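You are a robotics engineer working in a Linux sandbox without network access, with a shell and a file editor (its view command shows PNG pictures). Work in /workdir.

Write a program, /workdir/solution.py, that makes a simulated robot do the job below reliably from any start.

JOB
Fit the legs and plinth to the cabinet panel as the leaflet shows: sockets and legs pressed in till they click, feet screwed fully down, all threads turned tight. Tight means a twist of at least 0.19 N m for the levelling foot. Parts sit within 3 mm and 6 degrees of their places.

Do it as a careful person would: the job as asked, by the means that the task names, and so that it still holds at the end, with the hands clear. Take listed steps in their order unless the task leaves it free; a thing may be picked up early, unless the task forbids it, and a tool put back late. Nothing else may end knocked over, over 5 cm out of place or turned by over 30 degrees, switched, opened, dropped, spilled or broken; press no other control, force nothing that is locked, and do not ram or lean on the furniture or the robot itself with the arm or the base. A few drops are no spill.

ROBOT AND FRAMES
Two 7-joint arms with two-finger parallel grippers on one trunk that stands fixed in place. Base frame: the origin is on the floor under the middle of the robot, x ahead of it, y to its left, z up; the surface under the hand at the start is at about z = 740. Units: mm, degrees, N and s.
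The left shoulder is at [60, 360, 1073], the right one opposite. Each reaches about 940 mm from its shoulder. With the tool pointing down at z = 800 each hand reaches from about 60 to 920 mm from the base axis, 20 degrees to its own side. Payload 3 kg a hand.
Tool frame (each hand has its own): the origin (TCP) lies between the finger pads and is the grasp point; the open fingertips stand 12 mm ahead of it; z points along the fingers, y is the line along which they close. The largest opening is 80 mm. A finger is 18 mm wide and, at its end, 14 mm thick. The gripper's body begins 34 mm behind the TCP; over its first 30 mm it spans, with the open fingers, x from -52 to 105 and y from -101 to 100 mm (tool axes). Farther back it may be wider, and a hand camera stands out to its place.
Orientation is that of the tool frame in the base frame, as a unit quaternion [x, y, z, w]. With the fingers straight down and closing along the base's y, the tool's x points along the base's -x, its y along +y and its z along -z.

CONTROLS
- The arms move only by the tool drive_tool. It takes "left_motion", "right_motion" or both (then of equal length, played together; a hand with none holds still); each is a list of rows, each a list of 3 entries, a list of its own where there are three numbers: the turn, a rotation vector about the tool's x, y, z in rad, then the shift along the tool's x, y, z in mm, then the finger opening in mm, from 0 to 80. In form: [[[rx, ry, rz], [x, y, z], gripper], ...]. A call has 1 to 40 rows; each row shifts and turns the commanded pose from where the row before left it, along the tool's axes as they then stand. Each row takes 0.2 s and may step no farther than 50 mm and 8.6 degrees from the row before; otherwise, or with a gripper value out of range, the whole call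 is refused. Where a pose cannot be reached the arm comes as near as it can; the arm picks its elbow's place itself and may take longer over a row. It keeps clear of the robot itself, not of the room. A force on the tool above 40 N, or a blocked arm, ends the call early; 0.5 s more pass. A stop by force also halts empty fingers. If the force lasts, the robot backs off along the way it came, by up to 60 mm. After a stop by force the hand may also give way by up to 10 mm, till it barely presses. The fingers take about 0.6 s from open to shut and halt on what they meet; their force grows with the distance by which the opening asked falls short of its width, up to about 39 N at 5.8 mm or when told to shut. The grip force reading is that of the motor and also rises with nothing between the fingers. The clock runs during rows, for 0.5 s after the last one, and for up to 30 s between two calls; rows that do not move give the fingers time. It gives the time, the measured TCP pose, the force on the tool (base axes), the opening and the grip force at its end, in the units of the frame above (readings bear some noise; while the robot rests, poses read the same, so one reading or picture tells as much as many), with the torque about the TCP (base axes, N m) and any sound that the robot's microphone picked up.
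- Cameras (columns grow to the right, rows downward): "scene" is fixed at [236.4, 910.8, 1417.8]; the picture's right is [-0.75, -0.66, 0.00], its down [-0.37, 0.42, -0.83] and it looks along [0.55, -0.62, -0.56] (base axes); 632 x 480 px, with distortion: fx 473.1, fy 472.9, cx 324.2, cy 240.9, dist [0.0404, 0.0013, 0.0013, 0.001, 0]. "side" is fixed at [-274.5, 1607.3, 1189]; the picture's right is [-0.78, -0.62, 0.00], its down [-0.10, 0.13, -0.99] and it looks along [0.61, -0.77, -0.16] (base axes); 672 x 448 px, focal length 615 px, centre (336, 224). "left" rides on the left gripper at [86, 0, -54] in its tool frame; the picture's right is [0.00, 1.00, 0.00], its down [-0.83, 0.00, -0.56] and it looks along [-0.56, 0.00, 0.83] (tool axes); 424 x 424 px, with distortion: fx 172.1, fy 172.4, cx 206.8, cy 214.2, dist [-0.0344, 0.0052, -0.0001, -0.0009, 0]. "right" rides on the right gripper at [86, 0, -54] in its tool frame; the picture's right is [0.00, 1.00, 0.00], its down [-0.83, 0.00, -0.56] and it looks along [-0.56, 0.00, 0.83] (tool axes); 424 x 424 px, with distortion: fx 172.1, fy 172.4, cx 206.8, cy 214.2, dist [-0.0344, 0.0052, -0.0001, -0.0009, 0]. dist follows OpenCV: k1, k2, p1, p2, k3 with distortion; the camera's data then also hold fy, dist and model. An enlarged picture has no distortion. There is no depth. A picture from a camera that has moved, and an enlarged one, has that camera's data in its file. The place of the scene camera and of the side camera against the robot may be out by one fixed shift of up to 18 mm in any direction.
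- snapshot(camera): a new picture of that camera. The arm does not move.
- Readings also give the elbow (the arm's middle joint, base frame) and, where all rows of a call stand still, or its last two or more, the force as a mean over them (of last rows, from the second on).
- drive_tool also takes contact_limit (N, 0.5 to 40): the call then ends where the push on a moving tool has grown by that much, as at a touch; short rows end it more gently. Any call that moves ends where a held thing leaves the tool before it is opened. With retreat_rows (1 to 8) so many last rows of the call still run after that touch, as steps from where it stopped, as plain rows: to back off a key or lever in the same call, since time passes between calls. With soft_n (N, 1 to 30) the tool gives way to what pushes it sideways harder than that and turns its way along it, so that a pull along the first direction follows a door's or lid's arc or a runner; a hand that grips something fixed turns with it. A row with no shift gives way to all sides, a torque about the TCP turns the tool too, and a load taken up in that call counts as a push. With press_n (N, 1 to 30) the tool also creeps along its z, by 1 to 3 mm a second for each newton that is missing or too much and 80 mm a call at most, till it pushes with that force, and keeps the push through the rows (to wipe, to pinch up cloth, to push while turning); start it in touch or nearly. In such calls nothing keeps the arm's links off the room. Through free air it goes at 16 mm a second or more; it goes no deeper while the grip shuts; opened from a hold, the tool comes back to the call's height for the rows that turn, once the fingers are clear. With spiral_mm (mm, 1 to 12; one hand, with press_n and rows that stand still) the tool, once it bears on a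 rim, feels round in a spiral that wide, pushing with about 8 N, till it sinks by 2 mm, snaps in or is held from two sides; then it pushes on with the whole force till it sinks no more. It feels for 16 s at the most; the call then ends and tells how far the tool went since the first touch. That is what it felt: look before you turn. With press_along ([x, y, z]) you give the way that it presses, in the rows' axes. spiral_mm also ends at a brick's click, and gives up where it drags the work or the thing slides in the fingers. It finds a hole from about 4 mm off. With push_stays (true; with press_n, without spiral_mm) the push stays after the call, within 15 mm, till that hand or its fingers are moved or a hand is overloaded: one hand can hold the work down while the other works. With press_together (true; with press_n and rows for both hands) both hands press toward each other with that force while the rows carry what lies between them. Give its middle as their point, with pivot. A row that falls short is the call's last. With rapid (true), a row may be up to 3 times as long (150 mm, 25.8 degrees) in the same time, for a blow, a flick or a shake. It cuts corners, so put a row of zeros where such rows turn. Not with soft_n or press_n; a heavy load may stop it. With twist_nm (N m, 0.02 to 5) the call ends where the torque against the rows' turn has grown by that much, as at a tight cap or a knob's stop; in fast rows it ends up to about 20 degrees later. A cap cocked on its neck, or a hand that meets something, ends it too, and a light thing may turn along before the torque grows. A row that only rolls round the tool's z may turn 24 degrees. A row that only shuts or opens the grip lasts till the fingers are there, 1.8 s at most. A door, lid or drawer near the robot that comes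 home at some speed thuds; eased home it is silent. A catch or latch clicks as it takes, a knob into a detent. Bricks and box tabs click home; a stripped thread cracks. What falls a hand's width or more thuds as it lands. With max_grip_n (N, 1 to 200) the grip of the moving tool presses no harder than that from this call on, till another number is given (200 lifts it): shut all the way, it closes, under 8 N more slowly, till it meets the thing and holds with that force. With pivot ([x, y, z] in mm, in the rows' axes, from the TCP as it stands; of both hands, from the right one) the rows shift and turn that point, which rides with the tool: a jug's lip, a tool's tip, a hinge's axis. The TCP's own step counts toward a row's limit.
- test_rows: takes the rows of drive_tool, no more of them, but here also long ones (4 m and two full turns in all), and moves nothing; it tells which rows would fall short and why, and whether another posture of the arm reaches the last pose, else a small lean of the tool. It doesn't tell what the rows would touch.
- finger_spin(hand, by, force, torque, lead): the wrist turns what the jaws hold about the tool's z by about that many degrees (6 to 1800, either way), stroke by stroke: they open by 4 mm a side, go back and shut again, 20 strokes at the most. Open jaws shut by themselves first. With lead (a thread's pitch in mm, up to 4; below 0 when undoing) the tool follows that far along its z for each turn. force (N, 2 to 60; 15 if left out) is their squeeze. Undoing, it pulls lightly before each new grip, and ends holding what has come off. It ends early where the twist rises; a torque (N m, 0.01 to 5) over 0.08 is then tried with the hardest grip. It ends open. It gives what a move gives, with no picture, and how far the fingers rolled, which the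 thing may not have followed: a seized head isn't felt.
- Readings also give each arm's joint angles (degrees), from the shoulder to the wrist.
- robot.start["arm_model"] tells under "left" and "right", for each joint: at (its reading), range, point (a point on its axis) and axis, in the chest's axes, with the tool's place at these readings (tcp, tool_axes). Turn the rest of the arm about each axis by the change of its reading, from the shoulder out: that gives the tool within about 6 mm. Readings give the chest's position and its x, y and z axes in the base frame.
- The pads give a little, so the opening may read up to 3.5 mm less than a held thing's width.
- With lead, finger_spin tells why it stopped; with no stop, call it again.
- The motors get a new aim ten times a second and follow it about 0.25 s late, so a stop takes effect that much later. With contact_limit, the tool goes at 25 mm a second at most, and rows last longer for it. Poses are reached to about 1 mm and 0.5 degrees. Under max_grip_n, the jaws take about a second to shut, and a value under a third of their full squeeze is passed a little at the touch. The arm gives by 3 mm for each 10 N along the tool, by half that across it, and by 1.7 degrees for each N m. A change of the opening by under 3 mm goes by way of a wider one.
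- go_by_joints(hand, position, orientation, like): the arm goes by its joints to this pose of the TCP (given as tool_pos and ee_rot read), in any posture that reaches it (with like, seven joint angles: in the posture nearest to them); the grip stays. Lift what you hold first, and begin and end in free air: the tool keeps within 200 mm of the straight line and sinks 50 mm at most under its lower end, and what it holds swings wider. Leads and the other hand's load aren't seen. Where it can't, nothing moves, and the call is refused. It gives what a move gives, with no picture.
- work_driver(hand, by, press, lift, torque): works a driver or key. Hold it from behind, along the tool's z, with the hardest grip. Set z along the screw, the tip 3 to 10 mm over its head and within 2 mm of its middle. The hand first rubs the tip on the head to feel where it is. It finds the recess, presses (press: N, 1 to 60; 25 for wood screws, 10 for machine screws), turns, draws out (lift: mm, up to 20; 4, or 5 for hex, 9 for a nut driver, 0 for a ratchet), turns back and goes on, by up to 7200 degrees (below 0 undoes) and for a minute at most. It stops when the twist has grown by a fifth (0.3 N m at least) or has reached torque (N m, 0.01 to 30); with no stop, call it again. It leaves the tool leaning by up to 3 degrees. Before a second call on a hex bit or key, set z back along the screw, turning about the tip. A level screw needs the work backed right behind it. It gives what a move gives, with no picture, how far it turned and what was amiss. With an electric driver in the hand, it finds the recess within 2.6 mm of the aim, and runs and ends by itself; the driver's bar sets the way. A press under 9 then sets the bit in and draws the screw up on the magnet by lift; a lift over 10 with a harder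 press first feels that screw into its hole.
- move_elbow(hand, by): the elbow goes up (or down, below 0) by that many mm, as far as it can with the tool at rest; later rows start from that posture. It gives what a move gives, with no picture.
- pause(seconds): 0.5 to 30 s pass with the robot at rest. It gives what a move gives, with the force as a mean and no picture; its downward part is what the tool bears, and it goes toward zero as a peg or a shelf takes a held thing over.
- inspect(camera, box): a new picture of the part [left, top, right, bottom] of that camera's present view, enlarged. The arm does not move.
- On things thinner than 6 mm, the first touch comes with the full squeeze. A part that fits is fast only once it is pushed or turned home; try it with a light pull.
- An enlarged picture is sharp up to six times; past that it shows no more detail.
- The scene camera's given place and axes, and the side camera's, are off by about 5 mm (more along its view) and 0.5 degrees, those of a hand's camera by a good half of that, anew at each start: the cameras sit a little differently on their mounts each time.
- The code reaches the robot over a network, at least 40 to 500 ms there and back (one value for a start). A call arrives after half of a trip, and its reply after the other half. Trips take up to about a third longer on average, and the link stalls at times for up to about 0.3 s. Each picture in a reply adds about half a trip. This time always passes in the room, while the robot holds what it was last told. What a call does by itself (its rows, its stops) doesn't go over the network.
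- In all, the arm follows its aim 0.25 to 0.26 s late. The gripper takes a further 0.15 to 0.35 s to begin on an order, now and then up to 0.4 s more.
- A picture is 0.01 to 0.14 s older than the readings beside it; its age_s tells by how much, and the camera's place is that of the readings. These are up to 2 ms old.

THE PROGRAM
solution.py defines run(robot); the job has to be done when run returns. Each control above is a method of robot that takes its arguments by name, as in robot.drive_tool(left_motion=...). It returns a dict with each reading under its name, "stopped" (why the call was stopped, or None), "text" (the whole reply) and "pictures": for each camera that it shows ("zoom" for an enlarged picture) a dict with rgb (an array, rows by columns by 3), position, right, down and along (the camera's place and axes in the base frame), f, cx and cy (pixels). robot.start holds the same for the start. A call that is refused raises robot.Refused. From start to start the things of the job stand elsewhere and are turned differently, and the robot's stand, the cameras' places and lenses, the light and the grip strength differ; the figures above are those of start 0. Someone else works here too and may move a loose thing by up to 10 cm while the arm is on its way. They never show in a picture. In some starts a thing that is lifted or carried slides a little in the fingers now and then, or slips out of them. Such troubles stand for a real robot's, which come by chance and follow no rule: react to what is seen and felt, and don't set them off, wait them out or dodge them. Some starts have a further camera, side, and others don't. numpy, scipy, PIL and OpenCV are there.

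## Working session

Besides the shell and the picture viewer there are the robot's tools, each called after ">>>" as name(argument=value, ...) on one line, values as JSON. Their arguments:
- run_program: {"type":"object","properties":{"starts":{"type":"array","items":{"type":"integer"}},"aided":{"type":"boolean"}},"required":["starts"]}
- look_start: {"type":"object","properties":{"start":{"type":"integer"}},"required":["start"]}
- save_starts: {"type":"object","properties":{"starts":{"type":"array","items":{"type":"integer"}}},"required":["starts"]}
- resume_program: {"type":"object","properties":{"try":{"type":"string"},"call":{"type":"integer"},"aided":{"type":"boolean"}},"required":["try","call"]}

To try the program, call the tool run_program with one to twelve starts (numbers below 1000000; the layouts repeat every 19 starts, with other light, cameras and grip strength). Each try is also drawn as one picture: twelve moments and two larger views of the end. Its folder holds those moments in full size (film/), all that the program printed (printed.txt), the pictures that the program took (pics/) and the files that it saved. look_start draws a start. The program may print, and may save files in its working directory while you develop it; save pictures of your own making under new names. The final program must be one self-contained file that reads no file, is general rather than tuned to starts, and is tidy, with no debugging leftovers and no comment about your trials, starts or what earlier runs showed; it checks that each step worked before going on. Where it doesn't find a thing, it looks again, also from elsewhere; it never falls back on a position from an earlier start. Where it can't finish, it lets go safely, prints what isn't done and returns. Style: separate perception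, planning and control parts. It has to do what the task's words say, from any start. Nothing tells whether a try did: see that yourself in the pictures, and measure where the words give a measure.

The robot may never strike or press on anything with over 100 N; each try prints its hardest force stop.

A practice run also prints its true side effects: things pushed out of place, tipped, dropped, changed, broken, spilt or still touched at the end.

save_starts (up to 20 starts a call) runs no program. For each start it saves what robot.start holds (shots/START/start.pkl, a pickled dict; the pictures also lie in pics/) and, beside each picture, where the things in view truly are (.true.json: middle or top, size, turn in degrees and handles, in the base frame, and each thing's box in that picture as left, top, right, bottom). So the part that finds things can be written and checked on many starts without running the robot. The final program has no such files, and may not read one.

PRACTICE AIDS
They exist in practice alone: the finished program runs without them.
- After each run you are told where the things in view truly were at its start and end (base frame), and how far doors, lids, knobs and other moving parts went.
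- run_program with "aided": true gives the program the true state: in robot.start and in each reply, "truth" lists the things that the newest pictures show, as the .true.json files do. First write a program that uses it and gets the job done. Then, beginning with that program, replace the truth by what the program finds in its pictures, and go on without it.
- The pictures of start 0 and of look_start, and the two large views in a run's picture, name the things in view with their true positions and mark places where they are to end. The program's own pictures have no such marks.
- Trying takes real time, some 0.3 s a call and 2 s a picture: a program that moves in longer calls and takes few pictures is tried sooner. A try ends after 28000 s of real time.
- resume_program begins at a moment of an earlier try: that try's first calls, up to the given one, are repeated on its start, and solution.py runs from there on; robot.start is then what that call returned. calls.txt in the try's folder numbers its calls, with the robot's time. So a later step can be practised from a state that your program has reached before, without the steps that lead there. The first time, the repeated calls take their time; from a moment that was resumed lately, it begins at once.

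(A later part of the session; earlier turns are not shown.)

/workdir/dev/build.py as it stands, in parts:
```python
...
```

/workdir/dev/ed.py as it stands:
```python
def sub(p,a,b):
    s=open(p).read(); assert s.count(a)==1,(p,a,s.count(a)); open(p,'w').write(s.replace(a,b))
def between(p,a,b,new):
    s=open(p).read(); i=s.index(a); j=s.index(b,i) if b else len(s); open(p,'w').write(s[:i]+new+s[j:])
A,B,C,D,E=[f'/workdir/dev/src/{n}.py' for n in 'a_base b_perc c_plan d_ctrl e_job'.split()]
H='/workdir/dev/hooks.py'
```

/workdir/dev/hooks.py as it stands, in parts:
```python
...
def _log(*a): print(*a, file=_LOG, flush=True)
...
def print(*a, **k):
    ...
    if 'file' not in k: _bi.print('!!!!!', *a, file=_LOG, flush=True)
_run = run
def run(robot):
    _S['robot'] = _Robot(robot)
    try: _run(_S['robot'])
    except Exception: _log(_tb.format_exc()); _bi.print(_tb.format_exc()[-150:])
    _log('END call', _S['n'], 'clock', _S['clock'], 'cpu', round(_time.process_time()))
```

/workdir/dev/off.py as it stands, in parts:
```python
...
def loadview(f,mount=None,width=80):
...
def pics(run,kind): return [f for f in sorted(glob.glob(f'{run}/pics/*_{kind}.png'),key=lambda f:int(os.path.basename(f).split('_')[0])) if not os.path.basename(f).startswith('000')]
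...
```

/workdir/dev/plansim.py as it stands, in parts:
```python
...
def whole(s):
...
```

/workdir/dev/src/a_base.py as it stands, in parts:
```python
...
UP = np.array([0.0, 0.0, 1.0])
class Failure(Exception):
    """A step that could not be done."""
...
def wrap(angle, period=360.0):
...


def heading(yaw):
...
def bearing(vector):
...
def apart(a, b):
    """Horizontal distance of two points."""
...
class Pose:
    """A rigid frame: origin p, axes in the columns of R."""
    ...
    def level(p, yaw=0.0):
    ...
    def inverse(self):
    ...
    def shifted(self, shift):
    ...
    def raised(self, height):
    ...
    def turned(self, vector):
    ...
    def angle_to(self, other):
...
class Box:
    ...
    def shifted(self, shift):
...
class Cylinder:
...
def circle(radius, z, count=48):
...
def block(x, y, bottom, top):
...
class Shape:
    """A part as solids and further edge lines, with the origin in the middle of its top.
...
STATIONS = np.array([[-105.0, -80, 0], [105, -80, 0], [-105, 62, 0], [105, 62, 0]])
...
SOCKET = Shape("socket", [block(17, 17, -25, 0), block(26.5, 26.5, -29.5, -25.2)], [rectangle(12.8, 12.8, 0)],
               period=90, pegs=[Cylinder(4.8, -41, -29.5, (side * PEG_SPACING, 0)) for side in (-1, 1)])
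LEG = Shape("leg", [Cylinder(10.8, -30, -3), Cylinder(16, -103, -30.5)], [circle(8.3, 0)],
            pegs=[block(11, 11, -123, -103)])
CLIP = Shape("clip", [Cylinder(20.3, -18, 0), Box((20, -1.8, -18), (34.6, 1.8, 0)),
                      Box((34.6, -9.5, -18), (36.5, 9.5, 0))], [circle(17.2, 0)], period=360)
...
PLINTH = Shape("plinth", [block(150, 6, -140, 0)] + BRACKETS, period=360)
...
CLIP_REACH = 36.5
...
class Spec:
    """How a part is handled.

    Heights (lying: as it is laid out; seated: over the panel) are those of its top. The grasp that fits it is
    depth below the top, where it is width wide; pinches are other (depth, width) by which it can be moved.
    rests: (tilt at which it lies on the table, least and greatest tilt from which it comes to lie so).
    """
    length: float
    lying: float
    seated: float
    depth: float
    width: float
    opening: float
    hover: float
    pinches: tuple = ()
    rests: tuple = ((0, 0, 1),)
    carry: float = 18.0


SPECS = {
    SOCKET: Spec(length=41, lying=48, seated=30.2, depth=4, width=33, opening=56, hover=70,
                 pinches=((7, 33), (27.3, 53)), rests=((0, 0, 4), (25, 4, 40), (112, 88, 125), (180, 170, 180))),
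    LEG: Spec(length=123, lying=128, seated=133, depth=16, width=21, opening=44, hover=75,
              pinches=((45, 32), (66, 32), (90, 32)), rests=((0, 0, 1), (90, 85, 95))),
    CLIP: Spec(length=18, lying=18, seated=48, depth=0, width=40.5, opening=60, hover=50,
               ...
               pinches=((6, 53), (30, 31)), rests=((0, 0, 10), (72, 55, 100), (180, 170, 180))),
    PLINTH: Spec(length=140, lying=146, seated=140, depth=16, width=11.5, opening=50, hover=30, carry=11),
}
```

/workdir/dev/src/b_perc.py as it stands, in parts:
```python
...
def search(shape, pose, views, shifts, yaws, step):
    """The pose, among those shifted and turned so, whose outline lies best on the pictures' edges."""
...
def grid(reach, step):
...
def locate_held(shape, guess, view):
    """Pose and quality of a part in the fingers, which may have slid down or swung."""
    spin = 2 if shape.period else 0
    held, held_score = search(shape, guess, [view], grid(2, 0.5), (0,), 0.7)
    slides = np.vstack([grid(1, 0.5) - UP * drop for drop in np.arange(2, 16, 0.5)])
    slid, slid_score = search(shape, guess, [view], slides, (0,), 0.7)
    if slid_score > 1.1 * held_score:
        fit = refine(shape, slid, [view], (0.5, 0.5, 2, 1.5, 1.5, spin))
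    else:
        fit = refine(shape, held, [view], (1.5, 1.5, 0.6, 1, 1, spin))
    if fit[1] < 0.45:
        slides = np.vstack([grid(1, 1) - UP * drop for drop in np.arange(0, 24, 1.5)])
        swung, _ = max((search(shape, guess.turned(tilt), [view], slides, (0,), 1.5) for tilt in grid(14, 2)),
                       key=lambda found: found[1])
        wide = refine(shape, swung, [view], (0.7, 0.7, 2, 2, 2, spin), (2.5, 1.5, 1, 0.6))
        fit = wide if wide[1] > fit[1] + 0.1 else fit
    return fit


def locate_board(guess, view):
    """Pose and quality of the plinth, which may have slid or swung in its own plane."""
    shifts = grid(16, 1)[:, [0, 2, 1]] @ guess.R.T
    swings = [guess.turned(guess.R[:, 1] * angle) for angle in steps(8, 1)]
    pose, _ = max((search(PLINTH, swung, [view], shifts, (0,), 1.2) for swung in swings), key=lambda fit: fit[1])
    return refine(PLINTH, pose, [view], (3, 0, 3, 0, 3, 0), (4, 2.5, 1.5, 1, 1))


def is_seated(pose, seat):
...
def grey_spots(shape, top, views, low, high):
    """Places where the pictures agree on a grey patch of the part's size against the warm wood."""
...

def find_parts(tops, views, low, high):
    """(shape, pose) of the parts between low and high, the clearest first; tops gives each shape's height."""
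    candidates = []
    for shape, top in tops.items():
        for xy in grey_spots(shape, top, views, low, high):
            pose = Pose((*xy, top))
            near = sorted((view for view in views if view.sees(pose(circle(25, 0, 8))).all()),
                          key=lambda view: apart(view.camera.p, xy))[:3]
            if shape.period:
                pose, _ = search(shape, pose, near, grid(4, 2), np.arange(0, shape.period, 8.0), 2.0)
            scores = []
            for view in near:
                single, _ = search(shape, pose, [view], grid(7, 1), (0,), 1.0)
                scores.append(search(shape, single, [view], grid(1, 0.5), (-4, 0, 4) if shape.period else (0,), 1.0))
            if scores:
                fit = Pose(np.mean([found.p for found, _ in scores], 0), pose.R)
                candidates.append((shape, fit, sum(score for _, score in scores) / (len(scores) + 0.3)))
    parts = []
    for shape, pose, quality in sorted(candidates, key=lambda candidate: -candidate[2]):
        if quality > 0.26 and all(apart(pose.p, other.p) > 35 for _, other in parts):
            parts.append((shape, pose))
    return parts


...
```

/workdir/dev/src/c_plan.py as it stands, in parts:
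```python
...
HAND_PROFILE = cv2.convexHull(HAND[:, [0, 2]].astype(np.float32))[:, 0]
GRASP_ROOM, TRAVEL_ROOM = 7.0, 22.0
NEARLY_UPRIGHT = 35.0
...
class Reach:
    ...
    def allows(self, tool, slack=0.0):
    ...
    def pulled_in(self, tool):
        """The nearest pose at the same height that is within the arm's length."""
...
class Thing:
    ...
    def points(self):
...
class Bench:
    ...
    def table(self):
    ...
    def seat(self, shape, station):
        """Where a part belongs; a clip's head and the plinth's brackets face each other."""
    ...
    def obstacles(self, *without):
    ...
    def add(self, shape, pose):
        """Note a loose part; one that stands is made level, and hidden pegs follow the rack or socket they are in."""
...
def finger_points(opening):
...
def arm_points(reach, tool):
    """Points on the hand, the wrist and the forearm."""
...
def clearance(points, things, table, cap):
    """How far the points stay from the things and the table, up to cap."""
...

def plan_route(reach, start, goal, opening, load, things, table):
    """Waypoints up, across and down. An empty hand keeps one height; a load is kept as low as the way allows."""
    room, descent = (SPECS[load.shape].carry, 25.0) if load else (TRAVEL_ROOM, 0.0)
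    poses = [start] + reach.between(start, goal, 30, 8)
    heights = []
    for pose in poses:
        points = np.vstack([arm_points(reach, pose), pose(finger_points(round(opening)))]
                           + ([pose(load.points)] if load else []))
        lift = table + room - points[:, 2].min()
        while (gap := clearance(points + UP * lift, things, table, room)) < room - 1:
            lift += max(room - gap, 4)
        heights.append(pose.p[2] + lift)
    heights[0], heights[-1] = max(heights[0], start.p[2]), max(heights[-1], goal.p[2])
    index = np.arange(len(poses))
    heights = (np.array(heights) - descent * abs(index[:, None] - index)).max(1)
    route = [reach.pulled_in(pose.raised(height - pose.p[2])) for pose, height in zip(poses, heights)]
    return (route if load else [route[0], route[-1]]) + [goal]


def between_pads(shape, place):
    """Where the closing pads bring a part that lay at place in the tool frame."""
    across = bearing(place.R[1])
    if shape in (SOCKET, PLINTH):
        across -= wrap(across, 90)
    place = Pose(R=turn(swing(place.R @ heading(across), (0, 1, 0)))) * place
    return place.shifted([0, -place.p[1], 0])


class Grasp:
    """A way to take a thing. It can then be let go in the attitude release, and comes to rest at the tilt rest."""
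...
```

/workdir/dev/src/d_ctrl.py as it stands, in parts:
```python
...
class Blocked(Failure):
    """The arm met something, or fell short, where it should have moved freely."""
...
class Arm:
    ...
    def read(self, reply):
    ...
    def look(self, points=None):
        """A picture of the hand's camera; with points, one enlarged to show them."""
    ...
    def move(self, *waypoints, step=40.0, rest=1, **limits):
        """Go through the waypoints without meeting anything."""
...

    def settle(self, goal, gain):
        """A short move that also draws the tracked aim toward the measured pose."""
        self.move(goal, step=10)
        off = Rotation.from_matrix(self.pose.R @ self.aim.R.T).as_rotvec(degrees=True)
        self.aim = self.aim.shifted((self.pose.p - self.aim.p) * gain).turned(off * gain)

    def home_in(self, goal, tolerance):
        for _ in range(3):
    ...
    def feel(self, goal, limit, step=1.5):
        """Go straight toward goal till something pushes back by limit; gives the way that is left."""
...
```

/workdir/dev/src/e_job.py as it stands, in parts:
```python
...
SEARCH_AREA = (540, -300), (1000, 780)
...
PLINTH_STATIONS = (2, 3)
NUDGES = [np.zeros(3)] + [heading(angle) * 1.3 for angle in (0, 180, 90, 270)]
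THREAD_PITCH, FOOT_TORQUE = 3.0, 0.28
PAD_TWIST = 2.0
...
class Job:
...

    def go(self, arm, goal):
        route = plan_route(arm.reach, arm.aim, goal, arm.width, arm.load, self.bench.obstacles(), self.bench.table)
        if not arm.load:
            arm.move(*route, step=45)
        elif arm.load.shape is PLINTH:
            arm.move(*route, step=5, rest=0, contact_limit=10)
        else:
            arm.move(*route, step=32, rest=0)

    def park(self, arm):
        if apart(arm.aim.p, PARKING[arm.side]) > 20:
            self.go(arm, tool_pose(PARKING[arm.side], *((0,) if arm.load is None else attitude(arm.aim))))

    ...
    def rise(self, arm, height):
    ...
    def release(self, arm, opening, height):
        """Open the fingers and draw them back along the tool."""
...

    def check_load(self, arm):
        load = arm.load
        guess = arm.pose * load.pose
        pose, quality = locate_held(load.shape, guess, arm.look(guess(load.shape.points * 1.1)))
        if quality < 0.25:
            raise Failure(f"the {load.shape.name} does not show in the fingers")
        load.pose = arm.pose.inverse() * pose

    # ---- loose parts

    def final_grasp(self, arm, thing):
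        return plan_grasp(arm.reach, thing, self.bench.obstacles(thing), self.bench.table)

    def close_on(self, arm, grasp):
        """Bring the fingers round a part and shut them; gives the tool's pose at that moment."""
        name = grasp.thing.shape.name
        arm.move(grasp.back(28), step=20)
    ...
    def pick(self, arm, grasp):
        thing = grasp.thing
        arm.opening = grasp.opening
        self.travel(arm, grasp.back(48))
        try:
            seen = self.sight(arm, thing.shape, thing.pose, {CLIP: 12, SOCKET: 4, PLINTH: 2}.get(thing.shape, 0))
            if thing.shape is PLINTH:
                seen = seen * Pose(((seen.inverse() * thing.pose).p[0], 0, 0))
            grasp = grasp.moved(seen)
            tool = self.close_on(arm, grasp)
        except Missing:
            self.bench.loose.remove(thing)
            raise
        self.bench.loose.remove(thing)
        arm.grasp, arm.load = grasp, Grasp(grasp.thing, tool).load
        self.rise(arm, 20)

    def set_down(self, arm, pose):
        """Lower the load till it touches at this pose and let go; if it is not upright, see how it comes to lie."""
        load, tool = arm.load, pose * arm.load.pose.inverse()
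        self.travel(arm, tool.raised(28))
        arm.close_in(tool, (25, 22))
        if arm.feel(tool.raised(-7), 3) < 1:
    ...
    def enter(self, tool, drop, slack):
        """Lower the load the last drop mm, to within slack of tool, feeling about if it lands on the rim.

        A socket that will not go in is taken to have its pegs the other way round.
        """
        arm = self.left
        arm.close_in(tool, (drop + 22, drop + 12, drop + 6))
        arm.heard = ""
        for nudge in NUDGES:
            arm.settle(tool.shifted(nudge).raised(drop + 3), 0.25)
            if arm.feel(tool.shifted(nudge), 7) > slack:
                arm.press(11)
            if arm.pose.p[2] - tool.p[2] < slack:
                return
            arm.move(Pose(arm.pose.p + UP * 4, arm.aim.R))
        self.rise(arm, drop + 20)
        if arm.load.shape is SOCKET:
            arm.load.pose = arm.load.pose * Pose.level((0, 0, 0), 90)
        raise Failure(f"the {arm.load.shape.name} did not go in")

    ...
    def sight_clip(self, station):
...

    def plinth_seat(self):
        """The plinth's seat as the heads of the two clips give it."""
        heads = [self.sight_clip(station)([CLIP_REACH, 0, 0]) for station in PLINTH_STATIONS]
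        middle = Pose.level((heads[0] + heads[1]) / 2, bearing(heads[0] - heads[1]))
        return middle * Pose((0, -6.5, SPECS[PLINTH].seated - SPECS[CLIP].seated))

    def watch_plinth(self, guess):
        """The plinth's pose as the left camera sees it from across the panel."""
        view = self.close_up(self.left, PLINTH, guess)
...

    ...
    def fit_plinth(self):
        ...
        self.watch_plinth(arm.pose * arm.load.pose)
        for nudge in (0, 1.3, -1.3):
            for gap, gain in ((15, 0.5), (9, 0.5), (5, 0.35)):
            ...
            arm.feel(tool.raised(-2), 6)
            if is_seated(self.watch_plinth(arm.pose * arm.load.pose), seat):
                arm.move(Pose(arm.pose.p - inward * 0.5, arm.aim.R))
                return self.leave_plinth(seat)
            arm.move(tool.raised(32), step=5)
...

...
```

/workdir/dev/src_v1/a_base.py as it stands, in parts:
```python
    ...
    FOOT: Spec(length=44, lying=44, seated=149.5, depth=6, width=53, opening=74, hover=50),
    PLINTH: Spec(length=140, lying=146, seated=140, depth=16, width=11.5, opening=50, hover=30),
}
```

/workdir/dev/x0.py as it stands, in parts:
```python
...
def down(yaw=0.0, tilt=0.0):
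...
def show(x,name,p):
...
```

```bash
cd /workdir && cat > /tmp/e.py <<'EOF'
exec(open('/workdir/dev/ed.py').read())
# survey: continue rows
sub(B,'''        for xy in grey_spots(shape, top, views, low, high):
''','''        spots = grey_spots(shape, top, views, low, high)
        for xy in spots + (next_in_row(spots) if shape in (SOCKET, LEG) else []):
''')
sub(B,'''def find_parts(''','''def next_in_row(spots):
    """The places that carry on a row of spots; a part there may stand against a background that is not wood."""
    places = [2 * b - a for a, b in itertools.permutations(spots[:6], 2) if 60 < apart(a, b) < 100]
    return [place for place in places if all(apart(place, spot) > 8 for spot in spots)]


def find_parts(''')
sub(B,'''        fit = wide if wide[1] > fit[1] + 0.1 else fit
    return fit
''','''        fit = wide if wide[1] > fit[1] + 0.1 else fit
    return (spun_by_peg(fit[0], view), fit[1]) if shape is LEG else fit


def spun_by_peg(leg, view):
    """The leg's pose, turned about its axis if its square peg clearly shows that."""
    view.screens.append((LEG, leg))
    spins = np.arange(-45, 45)
    scores = [search(LEG_PEG, leg * Pose.level((0, 0, 0), spin), [view], grid(1, 0.5), (0,), 0.7)[1] for spin in spins]
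    spin = spins[np.argmax(scores)]
    return leg * Pose.level((0, 0, 0), spin) if abs(spin) > 2 and max(scores) > np.median(scores) + 0.4 else leg
''')
sub(A,'''LEG = Shape("leg", [Cylinder(10.8, -30, -3), Cylinder(16, -103, -30.5)], [circle(8.3, 0)],
            pegs=[block(11, 11, -123, -103)])''','''LEG_PEG = Shape("peg", [block(11, 11, -123, -103)])
LEG = Shape("leg", [Cylinder(10.8, -30, -3), Cylinder(16, -103, -30.5)], [circle(8.3, 0)], pegs=LEG_PEG.solids)''')
sub(A,'''    carry: float = 18.0
''','')
sub(A,'hover=30, carry=11),','hover=30),')
sub(C,'GRASP_ROOM, TRAVEL_ROOM = 7.0, 22.0','GRASP_ROOM, CARRY_ROOM, TRAVEL_ROOM = 7.0, 11.0, 22.0')
between(C,'def plan_route(','def between_pads(','''def safe_height(points, things, table, room):
    """The least lift, which may be negative, that keeps the points room away from the things and the table."""
    lift = table + room - points[:, 2].min()
    while (gap := clearance(points + UP * lift, things, table, room)) < room - 1:
        lift += max(room - gap, 3)
    return lift


def plan_route(reach, start, goal, opening, load, things, table):
    """Waypoints up, across and down. An empty hand keeps one height; a load is kept as low as the way allows."""
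    poses = [start] + (reach.between(start, goal, 14, 7) if load else reach.between(start, goal, 30, 8))
    heights = []
    for pose in poses:
        hand = np.vstack([arm_points(reach, pose), pose(finger_points(round(opening)))])
        lift = safe_height(hand, things, table, CARRY_ROOM + 5 if load else TRAVEL_ROOM)
        if load:
            swaying = np.vstack([pose(load.points) + sway for sway in circle(9, 0, 4)])
            lift = max(lift, safe_height(swaying, things, table, CARRY_ROOM))
        heights.append(pose.p[2] + lift)
    heights[0], heights[-1] = max(heights[0], start.p[2]), max(heights[-1], goal.p[2])
    index = np.arange(len(poses))
    heights = (np.array(heights) - (28 if load else 0) * abs(index[:, None] - index)).max(1)
    route = [reach.pulled_in(pose.raised(height - pose.p[2])) for pose, height in zip(poses, heights)]
    return (route if load else [route[0], route[-1]]) + [goal]


''')
sub(D,'''    def settle(self, goal, gain):
        """A short move that also draws the tracked aim toward the measured pose."""
        self.move(goal, step=10)
        off =''','''    def settle(self, goal, gain):
        self.move(goal, step=10)
        self.trim(gain)

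    def trim(self, gain):
        """Draw the tracked aim toward the measured pose."""
        off =''')
between(E,'    def go(self','    def park(','''    def route(self, arm, goal):
        return plan_route(arm.reach, arm.aim, goal, arm.width, arm.load, self.bench.obstacles(), self.bench.table)

    def carry(self, arm, goal):
        """Take a load slowly to goal; if it brushes against something, see how it hangs and go on."""
        for _ in range(3):
            try:
                return arm.move(*self.route(arm, goal), step=32, rest=0, contact_limit=4)
            except Blocked:
                self.rise(arm, 25)
                self.watch_load(arm)
        raise Blocked(f"the {arm.load.shape.name} keeps meeting something")

    def go(self, arm, goal):
        if arm.load:
            self.carry(arm, goal)
        else:
            arm.move(*self.route(arm, goal), step=45)
        arm.trim(0.5)

''')
between(E,'    def check_load(','    # ---- loose parts','''    def sight_load(self, arm):
        """The load's place in the fingers, or None if it does not show."""
        load = arm.load
        guess = arm.pose * load.pose
        pose, quality = locate_held(load.shape, guess, arm.look(guess(load.shape.whole.points * 1.1)))
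        return arm.pose.inverse() * pose if quality > 0.3 else None

    def watch_load(self, arm):
        """Note it if the load has moved in the fingers; gives how far."""
        place = self.sight_load(arm) or arm.load.pose
        shift = np.linalg.norm(place.p - arm.load.pose.p)
        if shift > 4 or place.angle_to(arm.load.pose) > 4:
            arm.load.pose = place
        return shift

    def check_load(self, arm):
        place = self.sight_load(arm)
        if place is None:
            raise Failure(f"the {arm.load.shape.name} does not show in the fingers")
        arm.load.pose = place

''')
sub(E,'''        arm.grasp, arm.load = grasp, Grasp(grasp.thing, tool).load
        self.rise(arm, 20)
''','''        arm.grasp, arm.load = grasp, Grasp(grasp.thing, tool).load
        self.rise(arm, 20)
        if grasp.final and self.watch_load(arm) > 8:
            arm.feel(grasp.tool, 3)
            self.bench.loose.append(grasp.thing)
            self.release(arm, grasp.opening, 30)
            self.pick(arm, grasp)
''')
sub(E,'''NUDGES = [np.zeros(3)] + [heading(angle) * 1.3 for angle in (0, 180, 90, 270)]
''','''NUDGES = [(np.zeros(3), 0)] + [(heading(angle) * 1.3, 0) for angle in (0, 180, 90, 270)]
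TWISTS = [(np.zeros(3), angle) for angle in (4, -4, 8, -8)]
''')
sub(E,'''        for nudge in NUDGES:
            arm.settle(tool.shifted(nudge).raised(drop + 3), 0.25)
            if arm.feel(tool.shifted(nudge), 7) > slack:''','''        for shift, twist in NUDGES + TWISTS * (arm.load.shape is LEG):
            nudged = tool.shifted(shift).turned(UP * twist)
            arm.settle(nudged.raised(drop + 3), 0.25)
            if arm.feel(nudged, 7) > slack:''')
between(E,'    def plinth_seat(','    def watch_plinth(','''    def plinth_seat(self):
        """The plinth's seat as the rings of the two clips give it."""
        rings = [self.sight_clip(station).p for station in PLINTH_STATIONS]
        middle = Pose.level((rings[0] + rings[1]) / 2, bearing(rings[0] - rings[1]))
        return middle * Pose((0, -CLIP_REACH - 6.5, SPECS[PLINTH].seated - SPECS[CLIP].seated))

''')
sub(E,'for nudge in (0, 1.3, -1.3):','for nudge in (0, 1.5, -1.5, 3, -3):')
sub(E,'''            if is_seated(self.watch_plinth(arm.pose * arm.load.pose), seat):
                arm.move(Pose(arm.pose.p - inward * 0.5, arm.aim.R))
''','''            pose = self.watch_plinth(arm.pose * arm.load.pose)
            if is_seated(pose, seat.shifted(along * nudge)):
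                arm.move(Pose(arm.pose.p - inward * 0.5 + along * ((seat.p - pose.p) @ along), arm.aim.R))
''')
sub(H,'''    _log('END call\'''','''    try: _verdict()
    except Exception: _log(_tb.format_exc())
    _log('END call\'''')
sub(H,'''_run = run
''','''def _verdict():
    T = _S['robot'].r.snapshot(camera='scene').get('truth')
    if not T: return
    pan = next(t for t in T if 'panel' in t['name']); P = Pose.level(np.add(pan['centre'], [0, 0, 9]), pan['yaw']).inverse(); out = []
    for key, places in dict(socket=STATIONS + [0, 0, 9.7], tube=STATIONS + [0, 0, 72], clip=STATIONS[2:] + [0, 8, 39], foot=STATIONS + [0, 0, 127.5], cabinet_plinth=np.array([[0, 102, 70]])).items():
        Q = np.array([P(t['centre']) for t in T if key.replace('_', ' ') in t['name']]).reshape(-1, 3)
        out.append(f"{key}:{len(Q)} " + (f"{np.linalg.norm(Q[:, None] - places, axis=2).min(1).max():.1f}" if len(Q) else ''))
    _log('VERDICT', *out, 'clip yaws', [round(wrap(t['yaw'] - pan['yaw'] - 90)) for t in T if 'clip' in t['name']])
_run = run
''')
EOF
python /tmp/e.py && python dev/build.py && python - <<'EOF'
exec(open('/workdir/dev/off.py').read())
run='runs/026_start123'
views=[loadview(f) for f in pics(run,'left')[1:4]]
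print([(s.name,p.p.round().tolist()) for s,p in find_parts({LEG:868,SOCKET:788},views,*SEARCH_AREA)])
EOF
cat > dev/sum.sh <<'EOF'
#!/bin/bash
for d in /workdir/runs/$1_start*; do echo "== ${d##*_start} $(grep -h 'VERDICT' $d/log.txt | cut -c9-) $(grep -h '^END' $d/log.txt | cut -c4-)"; grep -n -B1 '!!!!!' $d/log.txt | grep -v 'All parts\|^--' | grep '!!!!!' | cut -c1-110; done
EOF
chmod +x dev/sum.sh
```

```text
[('leg', [840.0, 527.0, 868.0]), ('leg', [764.0, 528.0, 868.0]), ('socket', [611.0, 428.0, 788.0]), ('leg', [689.0, 528.0, 868.0]), ('socket', [695.0, 428.0, 788.0]), ('socket', [778.0, 428.0, 788.0]), ('socket', [861.0, 427.0, 788.0]), ('leg', [612.0, 528.0, 868.0])]
```

>>> run_program(starts=[118,119,122,121,9,107,123,0], aided=true)

```text
start 118: the program ran to its end; ended at 1429 s after 481 calls; force stops 0; side effects: none; picture: runs/027_start118/film.png
truly, at the start (base frame, mm): cabinet bottom panel middle [738.0, 176.0, 749.0], turned -89.0 degrees; plinth clip middle [577.0, -4.0, 749.0], turned -87.0 degrees; plinth clip middle [610.0, -89.0, 749.0], turned -74.0 degrees; cabinet plinth middle [732.0, -207.0, 816.0], turned -90.0 degrees; leg socket middle [611.0, 430.0, 767.0], turned -90.0 degrees; leg tube middle [613.0, 530.0, 806.0], turned -90.0 degrees; levelling foot middle [685.0, -23.0, 762.0], turned -92.0 degrees; leg socket middle [695.0, 430.0, 767.0], turned -90.0 degrees; leg tube middle [689.0, 530.0, 806.0], turned -90.0 degrees; levelling foot middle [688.0, -98.0, 762.0], turned -79.0 degrees; leg socket middle [779.0, 430.0, 767.0], turned -90.0 degrees; leg tube middle [765.0, 530.0, 806.0], turned -90.0 degrees; levelling foot middle [770.0, -30.0, 762.0], turned -86.0 degrees; leg socket middle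 [863.0, 430.0, 767.0], turned -90.0 degrees; leg tube middle [841.0, 530.0, 806.0], turned -90.0 degrees; levelling foot middle [835.0, -146.0, 762.0], turned -70.0 degrees
truly, at the end (base frame, mm): cabinet bottom panel middle [697.0, 200.0, 749.0], turned -177.0 degrees; plinth clip middle [806.0, 136.0, 797.0], turned -87.0 degrees; plinth clip middle [596.0, 125.0, 797.0], turned -87.0 degrees; cabinet plinth middle [702.0, 99.0, 828.0], turned -87.0 degrees; leg socket middle [589.0, 274.0, 768.0], turned 3.0 degrees; leg tube middle [806.0, 144.0, 830.0], turned -87.0 degrees; levelling foot middle [806.0, 144.0, 886.0], turned -40.0 degrees; leg socket middle [798.0, 285.0, 768.0], turned -177.0 degrees; leg tube middle [798.0, 285.0, 830.0], turned -87.0 degrees; levelling foot middle [798.0, 285.0, 885.0], turned -38.0 degrees; leg socket middle [805.0, 143.0, 768.0], turned -177.0 degrees; leg tube middle [596.0, 132.0, 830.0], turned -87.0 degrees; levelling foot middle [596.0, 132.0, 886.0], turned -46.0 degrees; leg socket middle [596.0, 132.0, 768.0], turned -177.0 degrees; leg tube middle [589.0, 274.0, 830.0], turned -87.0 degrees; levelling foot middle [590.0, 274.0, 886.0], turned 29.0 degrees
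foot 1: the foot is not where it was expected
All parts are fitted.

start 119: the program ran to its end; ended at 1503 s after 499 calls; force stops 1, the hardest at 40 N; side effects: none; picture: runs/027_start119/film.png
truly, at the start (base frame, mm): cabinet bottom panel middle [800.0, 189.0, 749.0], turned -96.0 degrees; plinth clip middle [585.0, -5.0, 749.0], turned -107.0 degrees; plinth clip middle [595.0, -138.0, 749.0], turned -62.0 degrees; cabinet plinth middle [732.0, -207.0, 816.0], turned -90.0 degrees; leg socket middle [611.0, 430.0, 767.0], turned -90.0 degrees; leg tube middle [613.0, 530.0, 806.0], turned -90.0 degrees; levelling foot middle [603.0, 105.0, 762.0], turned -70.0 degrees; leg socket middle [695.0, 430.0, 767.0], turned -90.0 degrees; leg tube middle [689.0, 530.0, 806.0], turned -90.0 degrees; levelling foot middle [720.0, -124.0, 762.0], turned -94.0 degrees; leg socket middle [779.0, 430.0, 767.0], turned -90.0 degrees; leg tube middle [765.0, 530.0, 806.0], turned -90.0 degrees; levelling foot middle [716.0, -26.0, 762.0], turned -95.0 degrees; leg socket middle [863.0, 430.0, 767.0], turned -90.0 degrees; leg tube middle [841.0, 530.0, 806.0], turned -90.0 degrees; levelling foot middle [904.0, -130.0, 762.0], turned -56.0 degrees
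truly, at the end (base frame, mm): cabinet bottom panel middle [691.0, 194.0, 749.0], turned 179.0 degrees; plinth clip middle [795.0, 124.0, 797.0], turned -91.0 degrees; plinth clip middle [585.0, 126.0, 797.0], turned -90.0 degrees; cabinet plinth middle [690.0, 93.0, 828.0], turned -91.0 degrees; leg socket middle [586.0, 275.0, 768.0], turned -1.0 degrees; leg tube middle [795.0, 131.0, 830.0], turned -91.0 degrees; levelling foot middle [796.0, 131.0, 886.0], turned -97.0 degrees; leg socket middle [797.0, 273.0, 768.0], turned 179.0 degrees; leg tube middle [796.0, 273.0, 830.0], turned -91.0 degrees; levelling foot middle [585.0, 134.0, 886.0], turned -27.0 degrees; leg socket middle [795.0, 131.0, 768.0], turned 179.0 degrees; leg tube middle [585.0, 134.0, 830.0], turned -91.0 degrees; levelling foot middle [796.0, 273.0, 886.0], turned -62.0 degrees; leg socket middle [585.0, 133.0, 768.0], turned 179.0 degrees; leg tube middle [586.0, 275.0, 830.0], turned -91.0 degrees; levelling foot middle [586.0, 275.0, 885.0], turned -20.0 degrees
All parts are fitted.

start 122: the program ran to its end; ended at 1459 s after 479 calls; force stops 0; side effects: none; picture: runs/027_start122/film.png
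truly, at the start (base frame, mm): cabinet bottom panel middle [810.0, 202.0, 749.0], turned -82.0 degrees; plinth clip middle [589.0, -8.0, 749.0], turned -90.0 degrees; plinth clip middle [575.0, -117.0, 749.0], turned -88.0 degrees; cabinet plinth middle [732.0, -207.0, 816.0], turned -90.0 degrees; leg socket middle [611.0, 430.0, 767.0], turned -90.0 degrees; leg tube middle [613.0, 530.0, 806.0], turned -90.0 degrees; levelling foot middle [611.0, 74.0, 762.0], turned -111.0 degrees; leg socket middle [695.0, 430.0, 767.0], turned -90.0 degrees; leg tube middle [689.0, 530.0, 806.0], turned -90.0 degrees; levelling foot middle [681.0, -134.0, 762.0], turned -103.0 degrees; leg socket middle [779.0, 430.0, 767.0], turned -90.0 degrees; leg tube middle [765.0, 530.0, 806.0], turned -90.0 degrees; levelling foot middle [800.0, -23.0, 762.0], turned -75.0 degrees; leg socket middle [863.0, 430.0, 767.0], turned -90.0 degrees; leg tube middle [841.0, 530.0, 806.0], turned -90.0 degrees; levelling foot middle [693.0, -38.0, 762.0], turned -87.0 degrees
truly, at the end (base frame, mm): cabinet bottom panel middle [692.0, 194.0, 749.0], turned 178.0 degrees; plinth clip middle [795.0, 122.0, 797.0], turned -93.0 degrees; plinth clip middle [585.0, 129.0, 797.0], turned -92.0 degrees; cabinet plinth middle [688.0, 93.0, 828.0], turned -92.0 degrees; leg socket middle [590.0, 278.0, 768.0], turned -2.0 degrees; leg tube middle [795.0, 129.0, 830.0], turned -92.0 degrees; levelling foot middle [796.0, 129.0, 886.0], turned -143.0 degrees; leg socket middle [800.0, 271.0, 768.0], turned 178.0 degrees; leg tube middle [800.0, 271.0, 830.0], turned -93.0 degrees; levelling foot middle [585.0, 136.0, 885.0], turned -38.0 degrees; leg socket middle [795.0, 129.0, 768.0], turned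 178.0 degrees; leg tube middle [585.0, 136.0, 830.0], turned -92.0 degrees; levelling foot middle [590.0, 278.0, 885.0], turned -33.0 degrees; leg socket middle [585.0, 136.0, 768.0], turned 178.0 degrees; leg tube middle [590.0, 278.0, 830.0], turned -92.0 degrees; levelling foot middle [800.0, 271.0, 885.0], turned -32.0 degrees
All parts are fitted.

start 121: the program ran to its end; ended at 1347 s after 480 calls; force stops 1, the hardest at 40 N; side effects: none; picture: runs/027_start121/film.png
truly, at the start (base frame, mm): cabinet bottom panel middle [788.0, 216.0, 749.0], turned -100.0 degrees; plinth clip middle [619.0, -12.0, 749.0], turned -119.0 degrees; plinth clip middle [602.0, -142.0, 749.0], turned -104.0 degrees; cabinet plinth middle [732.0, -207.0, 816.0], turned -90.0 degrees; leg socket middle [611.0, 430.0, 767.0], turned -90.0 degrees; leg tube middle [613.0, 530.0, 806.0], turned -90.0 degrees; levelling foot middle [695.0, -40.0, 762.0], turned -90.0 degrees; leg socket middle [695.0, 430.0, 767.0], turned -90.0 degrees; leg tube middle [689.0, 530.0, 806.0], turned -90.0 degrees; levelling foot middle [680.0, -131.0, 762.0], turned -97.0 degrees; leg socket middle [779.0, 430.0, 767.0], turned -90.0 degrees; leg tube middle [765.0, 530.0, 806.0], turned -90.0 degrees; levelling foot middle [827.0, -29.0, 762.0], turned -85.0 degrees; leg socket middle [863.0, 430.0, 767.0], turned -90.0 degrees; leg tube middle [841.0, 530.0, 806.0], turned -90.0 degrees; levelling foot middle [841.0, -113.0, 762.0], turned -86.0 degrees
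truly, at the end (base frame, mm): cabinet bottom panel middle [697.0, 207.0, 749.0], turned -175.0 degrees; plinth clip middle [639.0, 12.0, 749.0], turned -115.0 degrees; plinth clip middle [602.0, -142.0, 749.0], turned -104.0 degrees; cabinet plinth middle [732.0, -207.0, 816.0], turned -90.0 degrees; leg socket middle [585.0, 276.0, 768.0], turned 5.0 degrees; leg tube middle [808.0, 155.0, 830.0], turned -85.0 degrees; levelling foot middle [695.0, -40.0, 762.0], turned -90.0 degrees; leg socket middle [795.0, 296.0, 768.0], turned -175.0 degrees; leg tube middle [795.0, 296.0, 830.0], turned -85.0 degrees; levelling foot middle [680.0, -131.0, 762.0], turned -97.0 degrees; leg socket middle [808.0, 155.0, 768.0], turned -175.0 degrees; leg tube middle [599.0, 135.0, 830.0], turned -85.0 degrees; levelling foot middle [827.0, -29.0, 762.0], turned -85.0 degrees; leg socket middle [599.0, 135.0, 768.0], turned -175.0 degrees; leg tube middle [586.0, 277.0, 830.0], turned -85.0 degrees; levelling foot middle [841.0, -113.0, 762.0], turned -86.0 degrees
clip 3: the clip slipped out of the fingers
clip 3: a clip is not in sight
clip 3: a clip is not in sight
clip 3: a clip is not in sight
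clip 3: a clip is not in sight
clip 3: a clip is not in sight
Not done: clip 3, clip 4, foot 3, foot 1, foot 4, foot 2, the plinth

start 9: the program ran to its end; ended at 1450 s after 472 calls; force stops 0; side effects: none; picture: runs/027_start9/film.png
truly, at the start (base frame, mm): cabinet bottom panel middle [717.0, 208.0, 749.0], turned -101.0 degrees; plinth clip middle [634.0, -14.0, 749.0], turned -93.0 degrees; plinth clip middle [616.0, -117.0, 749.0], turned -91.0 degrees; cabinet plinth middle [732.0, -207.0, 816.0], turned -90.0 degrees; leg socket middle [611.0, 430.0, 767.0], turned -90.0 degrees; leg tube middle [613.0, 530.0, 806.0], turned -90.0 degrees; levelling foot middle [718.0, -20.0, 762.0], turned -92.0 degrees; leg socket middle [695.0, 430.0, 767.0], turned -90.0 degrees; leg tube middle [689.0, 530.0, 806.0], turned -90.0 degrees; levelling foot middle [696.0, -131.0, 762.0], turned -105.0 degrees; leg socket middle [779.0, 430.0, 767.0], turned -90.0 degrees; leg tube middle [765.0, 530.0, 806.0], turned -90.0 degrees; levelling foot middle [792.0, -14.0, 762.0], turned -84.0 degrees; leg socket middle [863.0, 430.0, 767.0], turned -90.0 degrees; leg tube middle [841.0, 530.0, 806.0], turned -90.0 degrees; levelling foot middle [887.0, -17.0, 762.0], turned -94.0 degrees
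truly, at the end (base frame, mm): cabinet bottom panel middle [692.0, 195.0, 749.0], turned 179.0 degrees; plinth clip middle [796.0, 124.0, 797.0], turned -91.0 degrees; plinth clip middle [586.0, 128.0, 797.0], turned -91.0 degrees; cabinet plinth middle [691.0, 93.0, 828.0], turned -91.0 degrees; leg socket middle [586.0, 135.0, 768.0], turned -1.0 degrees; leg tube middle [796.0, 131.0, 830.0], turned -91.0 degrees; levelling foot middle [796.0, 131.0, 885.0], turned -58.0 degrees; leg socket middle [799.0, 273.0, 768.0], turned 179.0 degrees; leg tube middle [799.0, 273.0, 830.0], turned -91.0 degrees; levelling foot middle [799.0, 273.0, 885.0], turned -41.0 degrees; leg socket middle [589.0, 277.0, 768.0], turned 179.0 degrees; leg tube middle [586.0, 135.0, 830.0], turned -91.0 degrees; levelling foot middle [587.0, 135.0, 886.0], turned -49.0 degrees; leg socket middle [796.0, 131.0, 768.0], turned 179.0 degrees; leg tube middle [589.0, 277.0, 830.0], turned -91.0 degrees; levelling foot middle [589.0, 277.0, 886.0], turned -62.0 degrees
All parts are fitted.

start 107: the program ran to its end; ended at 1162 s after 457 calls; force stops 0; side effects: unit clip0 on the floor; picture: runs/027_start107/film.png
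truly, at the start (base frame, mm): cabinet bottom panel middle [795.0, 231.0, 749.0], turned -90.0 degrees; plinth clip middle [604.0, 92.0, 749.0], turned -90.0 degrees; plinth clip middle [606.0, -17.0, 749.0], turned -93.0 degrees; cabinet plinth middle [732.0, -207.0, 816.0], turned -90.0 degrees; leg socket middle [611.0, 430.0, 767.0], turned -90.0 degrees; leg tube middle [613.0, 530.0, 806.0], turned -90.0 degrees; levelling foot middle [705.0, -19.0, 762.0], turned -91.0 degrees; leg socket middle [695.0, 430.0, 767.0], turned -90.0 degrees; leg tube middle [689.0, 530.0, 806.0], turned -90.0 degrees; levelling foot middle [713.0, -123.0, 762.0], turned -111.0 degrees; leg socket middle [779.0, 430.0, 767.0], turned -90.0 degrees; leg tube middle [765.0, 530.0, 806.0], turned -90.0 degrees; levelling foot middle [842.0, 23.0, 762.0], turned -93.0 degrees; leg socket middle [863.0, 430.0, 767.0], turned -90.0 degrees; leg tube middle [841.0, 530.0, 806.0], turned -90.0 degrees; levelling foot middle [873.0, -63.0, 762.0], turned -86.0 degrees
truly, at the end (base frame, mm): cabinet bottom panel middle [689.0, 194.0, 749.0], turned -180.0 degrees; plinth clip middle [464.0, 192.0, 18.0], turned 23.0 degrees; plinth clip middle [794.0, 125.0, 797.0], turned -90.0 degrees; cabinet plinth middle [732.0, -358.0, 810.0], turned -90.0 degrees; leg socket middle [794.0, 133.0, 768.0], turned -180.0 degrees; leg tube middle [794.0, 132.0, 830.0], turned -91.0 degrees; levelling foot middle [705.0, -19.0, 762.0], turned -91.0 degrees; leg socket middle [794.0, 275.0, 768.0], turned -180.0 degrees; leg tube middle [794.0, 275.0, 830.0], turned -91.0 degrees; levelling foot middle [713.0, -123.0, 762.0], turned -111.0 degrees; leg socket middle [584.0, 273.0, 768.0],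 turned -180.0 degrees; leg tube middle [585.0, 131.0, 830.0], turned -90.0 degrees; levelling foot middle [591.0, -109.0, 762.0], turned -153.0 degrees; leg socket middle [585.0, 131.0, 768.0], turned -180.0 degrees; leg tube middle [584.0, 273.0, 830.0], turned -90.0 degrees; levelling foot middle [873.0, -63.0, 762.0], turned -86.0 degrees
moving the panel: the clip is not where it was expected
leg 3: the fingers did not close on the leg
leg 1: the leg slipped out of the fingers
clip 4: no clip can be brought within reach
clip 4: no clip can be brought within reach
clip 4: no clip can be brought within reach
clip 4: no clip can be brought within reach
clip 4: no clip can be brought within reach
clip 4: no clip can be brought within reach
Not done: clip 4, foot 3, foot 1, foot 4, foot 2, the plinth

start 123: the program ran to its end; ended at 1600 s after 526 calls; force stops 0; side effects: none; picture: runs/027_start123/film.png
truly, at the start (base frame, mm): cabinet bottom panel middle [717.0, 208.0, 749.0], turned -101.0 degrees; plinth clip middle [634.0, -14.0, 749.0], turned -93.0 degrees; plinth clip middle [616.0, -117.0, 749.0], turned -91.0 degrees; cabinet plinth middle [732.0, -207.0, 816.0], turned -90.0 degrees; leg socket middle [611.0, 430.0, 767.0], turned -90.0 degrees; leg tube middle [613.0, 530.0, 806.0], turned -90.0 degrees; levelling foot middle [718.0, -20.0, 762.0], turned -92.0 degrees; leg socket middle [695.0, 430.0, 767.0], turned -90.0 degrees; leg tube middle [689.0, 530.0, 806.0], turned -90.0 degrees; levelling foot middle [696.0, -131.0, 762.0], turned -105.0 degrees; leg socket middle [779.0, 430.0, 767.0], turned -90.0 degrees; leg tube middle [765.0, 530.0, 806.0], turned -90.0 degrees; levelling foot middle [792.0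, -14.0, 762.0], turned -84.0 degrees; leg socket middle [863.0, 430.0, 767.0], turned -90.0 degrees; leg tube middle [841.0, 530.0, 806.0], turned -90.0 degrees; levelling foot middle [887.0, -17.0, 762.0], turned -94.0 degrees
truly, at the end (base frame, mm): cabinet bottom panel middle [693.0, 193.0, 749.0], turned 177.0 degrees; plinth clip middle [794.0, 119.0, 797.0], turned -94.0 degrees; plinth clip middle [584.0, 129.0, 797.0], turned -94.0 degrees; cabinet plinth middle [686.0, 92.0, 828.0], turned -93.0 degrees; leg socket middle [585.0, 137.0, 768.0], turned -3.0 degrees; leg tube middle [795.0, 126.0, 830.0], turned -93.0 degrees; levelling foot middle [802.0, 269.0, 886.0], turned -58.0 degrees; leg socket middle [802.0, 268.0, 768.0], turned 177.0 degrees; leg tube middle [802.0, 268.0, 830.0], turned -93.0 degrees; levelling foot middle [585.0, 137.0, 885.0], turned -41.0 degrees; leg socket middle [592.0, 279.0, 768.0], turned 177.0 degrees; leg tube middle [585.0, 137.0, 830.0], turned -94.0 degrees; levelling foot middle [795.0, 126.0, 885.0], turned -113.0 degrees; leg socket middle [795.0, 126.0, 768.0], turned -3.0 degrees; leg tube middle [591.0, 279.0, 830.0], turned -93.0 degrees; levelling foot middle [590.0, 279.0, 886.0], turned -44.0 degrees
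socket 3: the socket slipped out of the fingers
All parts are fitted.

start 0: the program ran to its end; ended at 1535 s after 500 calls; force stops 0; side effects: none; picture: runs/027_start0/film.png
truly, at the start (base frame, mm): cabinet bottom panel middle [765.0, 187.0, 749.0], turned -80.0 degrees; plinth clip middle [579.0, -23.0, 749.0], turned -91.0 degrees; plinth clip middle [586.0, -149.0, 749.0], turned -93.0 degrees; cabinet plinth middle [732.0, -207.0, 816.0], turned -90.0 degrees; leg socket middle [611.0, 430.0, 767.0], turned -90.0 degrees; leg tube middle [613.0, 530.0, 806.0], turned -90.0 degrees; levelling foot middle [697.0, -37.0, 762.0], turned -77.0 degrees; leg socket middle [695.0, 430.0, 767.0], turned -90.0 degrees; leg tube middle [689.0, 530.0, 806.0], turned -90.0 degrees; levelling foot middle [711.0, -141.0, 762.0], turned -85.0 degrees; leg socket middle [779.0, 430.0, 767.0], turned -90.0 degrees; leg tube middle [765.0, 530.0, 806.0], turned -90.0 degrees; levelling foot middle [842.0, -39.0, 762.0], turned -101.0 degrees; leg socket middle [863.0, 430.0, 767.0], turned -90.0 degrees; leg tube middle [841.0, 530.0, 806.0], turned -90.0 degrees; levelling foot middle [821.0, -125.0, 762.0], turned -77.0 degrees
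truly, at the end (base frame, mm): cabinet bottom panel middle [690.0, 193.0, 749.0], turned -179.0 degrees; plinth clip middle [796.0, 124.0, 797.0], turned -87.0 degrees; plinth clip middle [587.0, 122.0, 797.0], turned -88.0 degrees; cabinet plinth middle [693.0, 90.0, 828.0], turned -89.0 degrees; leg socket middle [796.0, 132.0, 768.0], turned 1.0 degrees; leg tube middle [796.0, 132.0, 830.0], turned -90.0 degrees; levelling foot middle [796.0, 132.0, 885.0], turned -41.0 degrees; leg socket middle [795.0, 274.0, 768.0], turned -179.0 degrees; leg tube middle [794.0, 274.0, 830.0], turned -90.0 degrees; levelling foot middle [794.0, 274.0, 885.0], turned 38.0 degrees; leg socket middle [585.0, 272.0, 768.0], turned -179.0 degrees; leg tube middle [586.0, 130.0, 830.0], turned -89.0 degrees; levelling foot middle [586.0, 130.0, 886.0], turned -62.0 degrees; leg socket middle [586.0, 130.0, 768.0], turned -179.0 degrees; leg tube middle [584.0, 271.0, 830.0], turned -90.0 degrees; levelling foot middle [584.0, 271.0, 886.0], turned 23.0 degrees
All parts are fitted.
```

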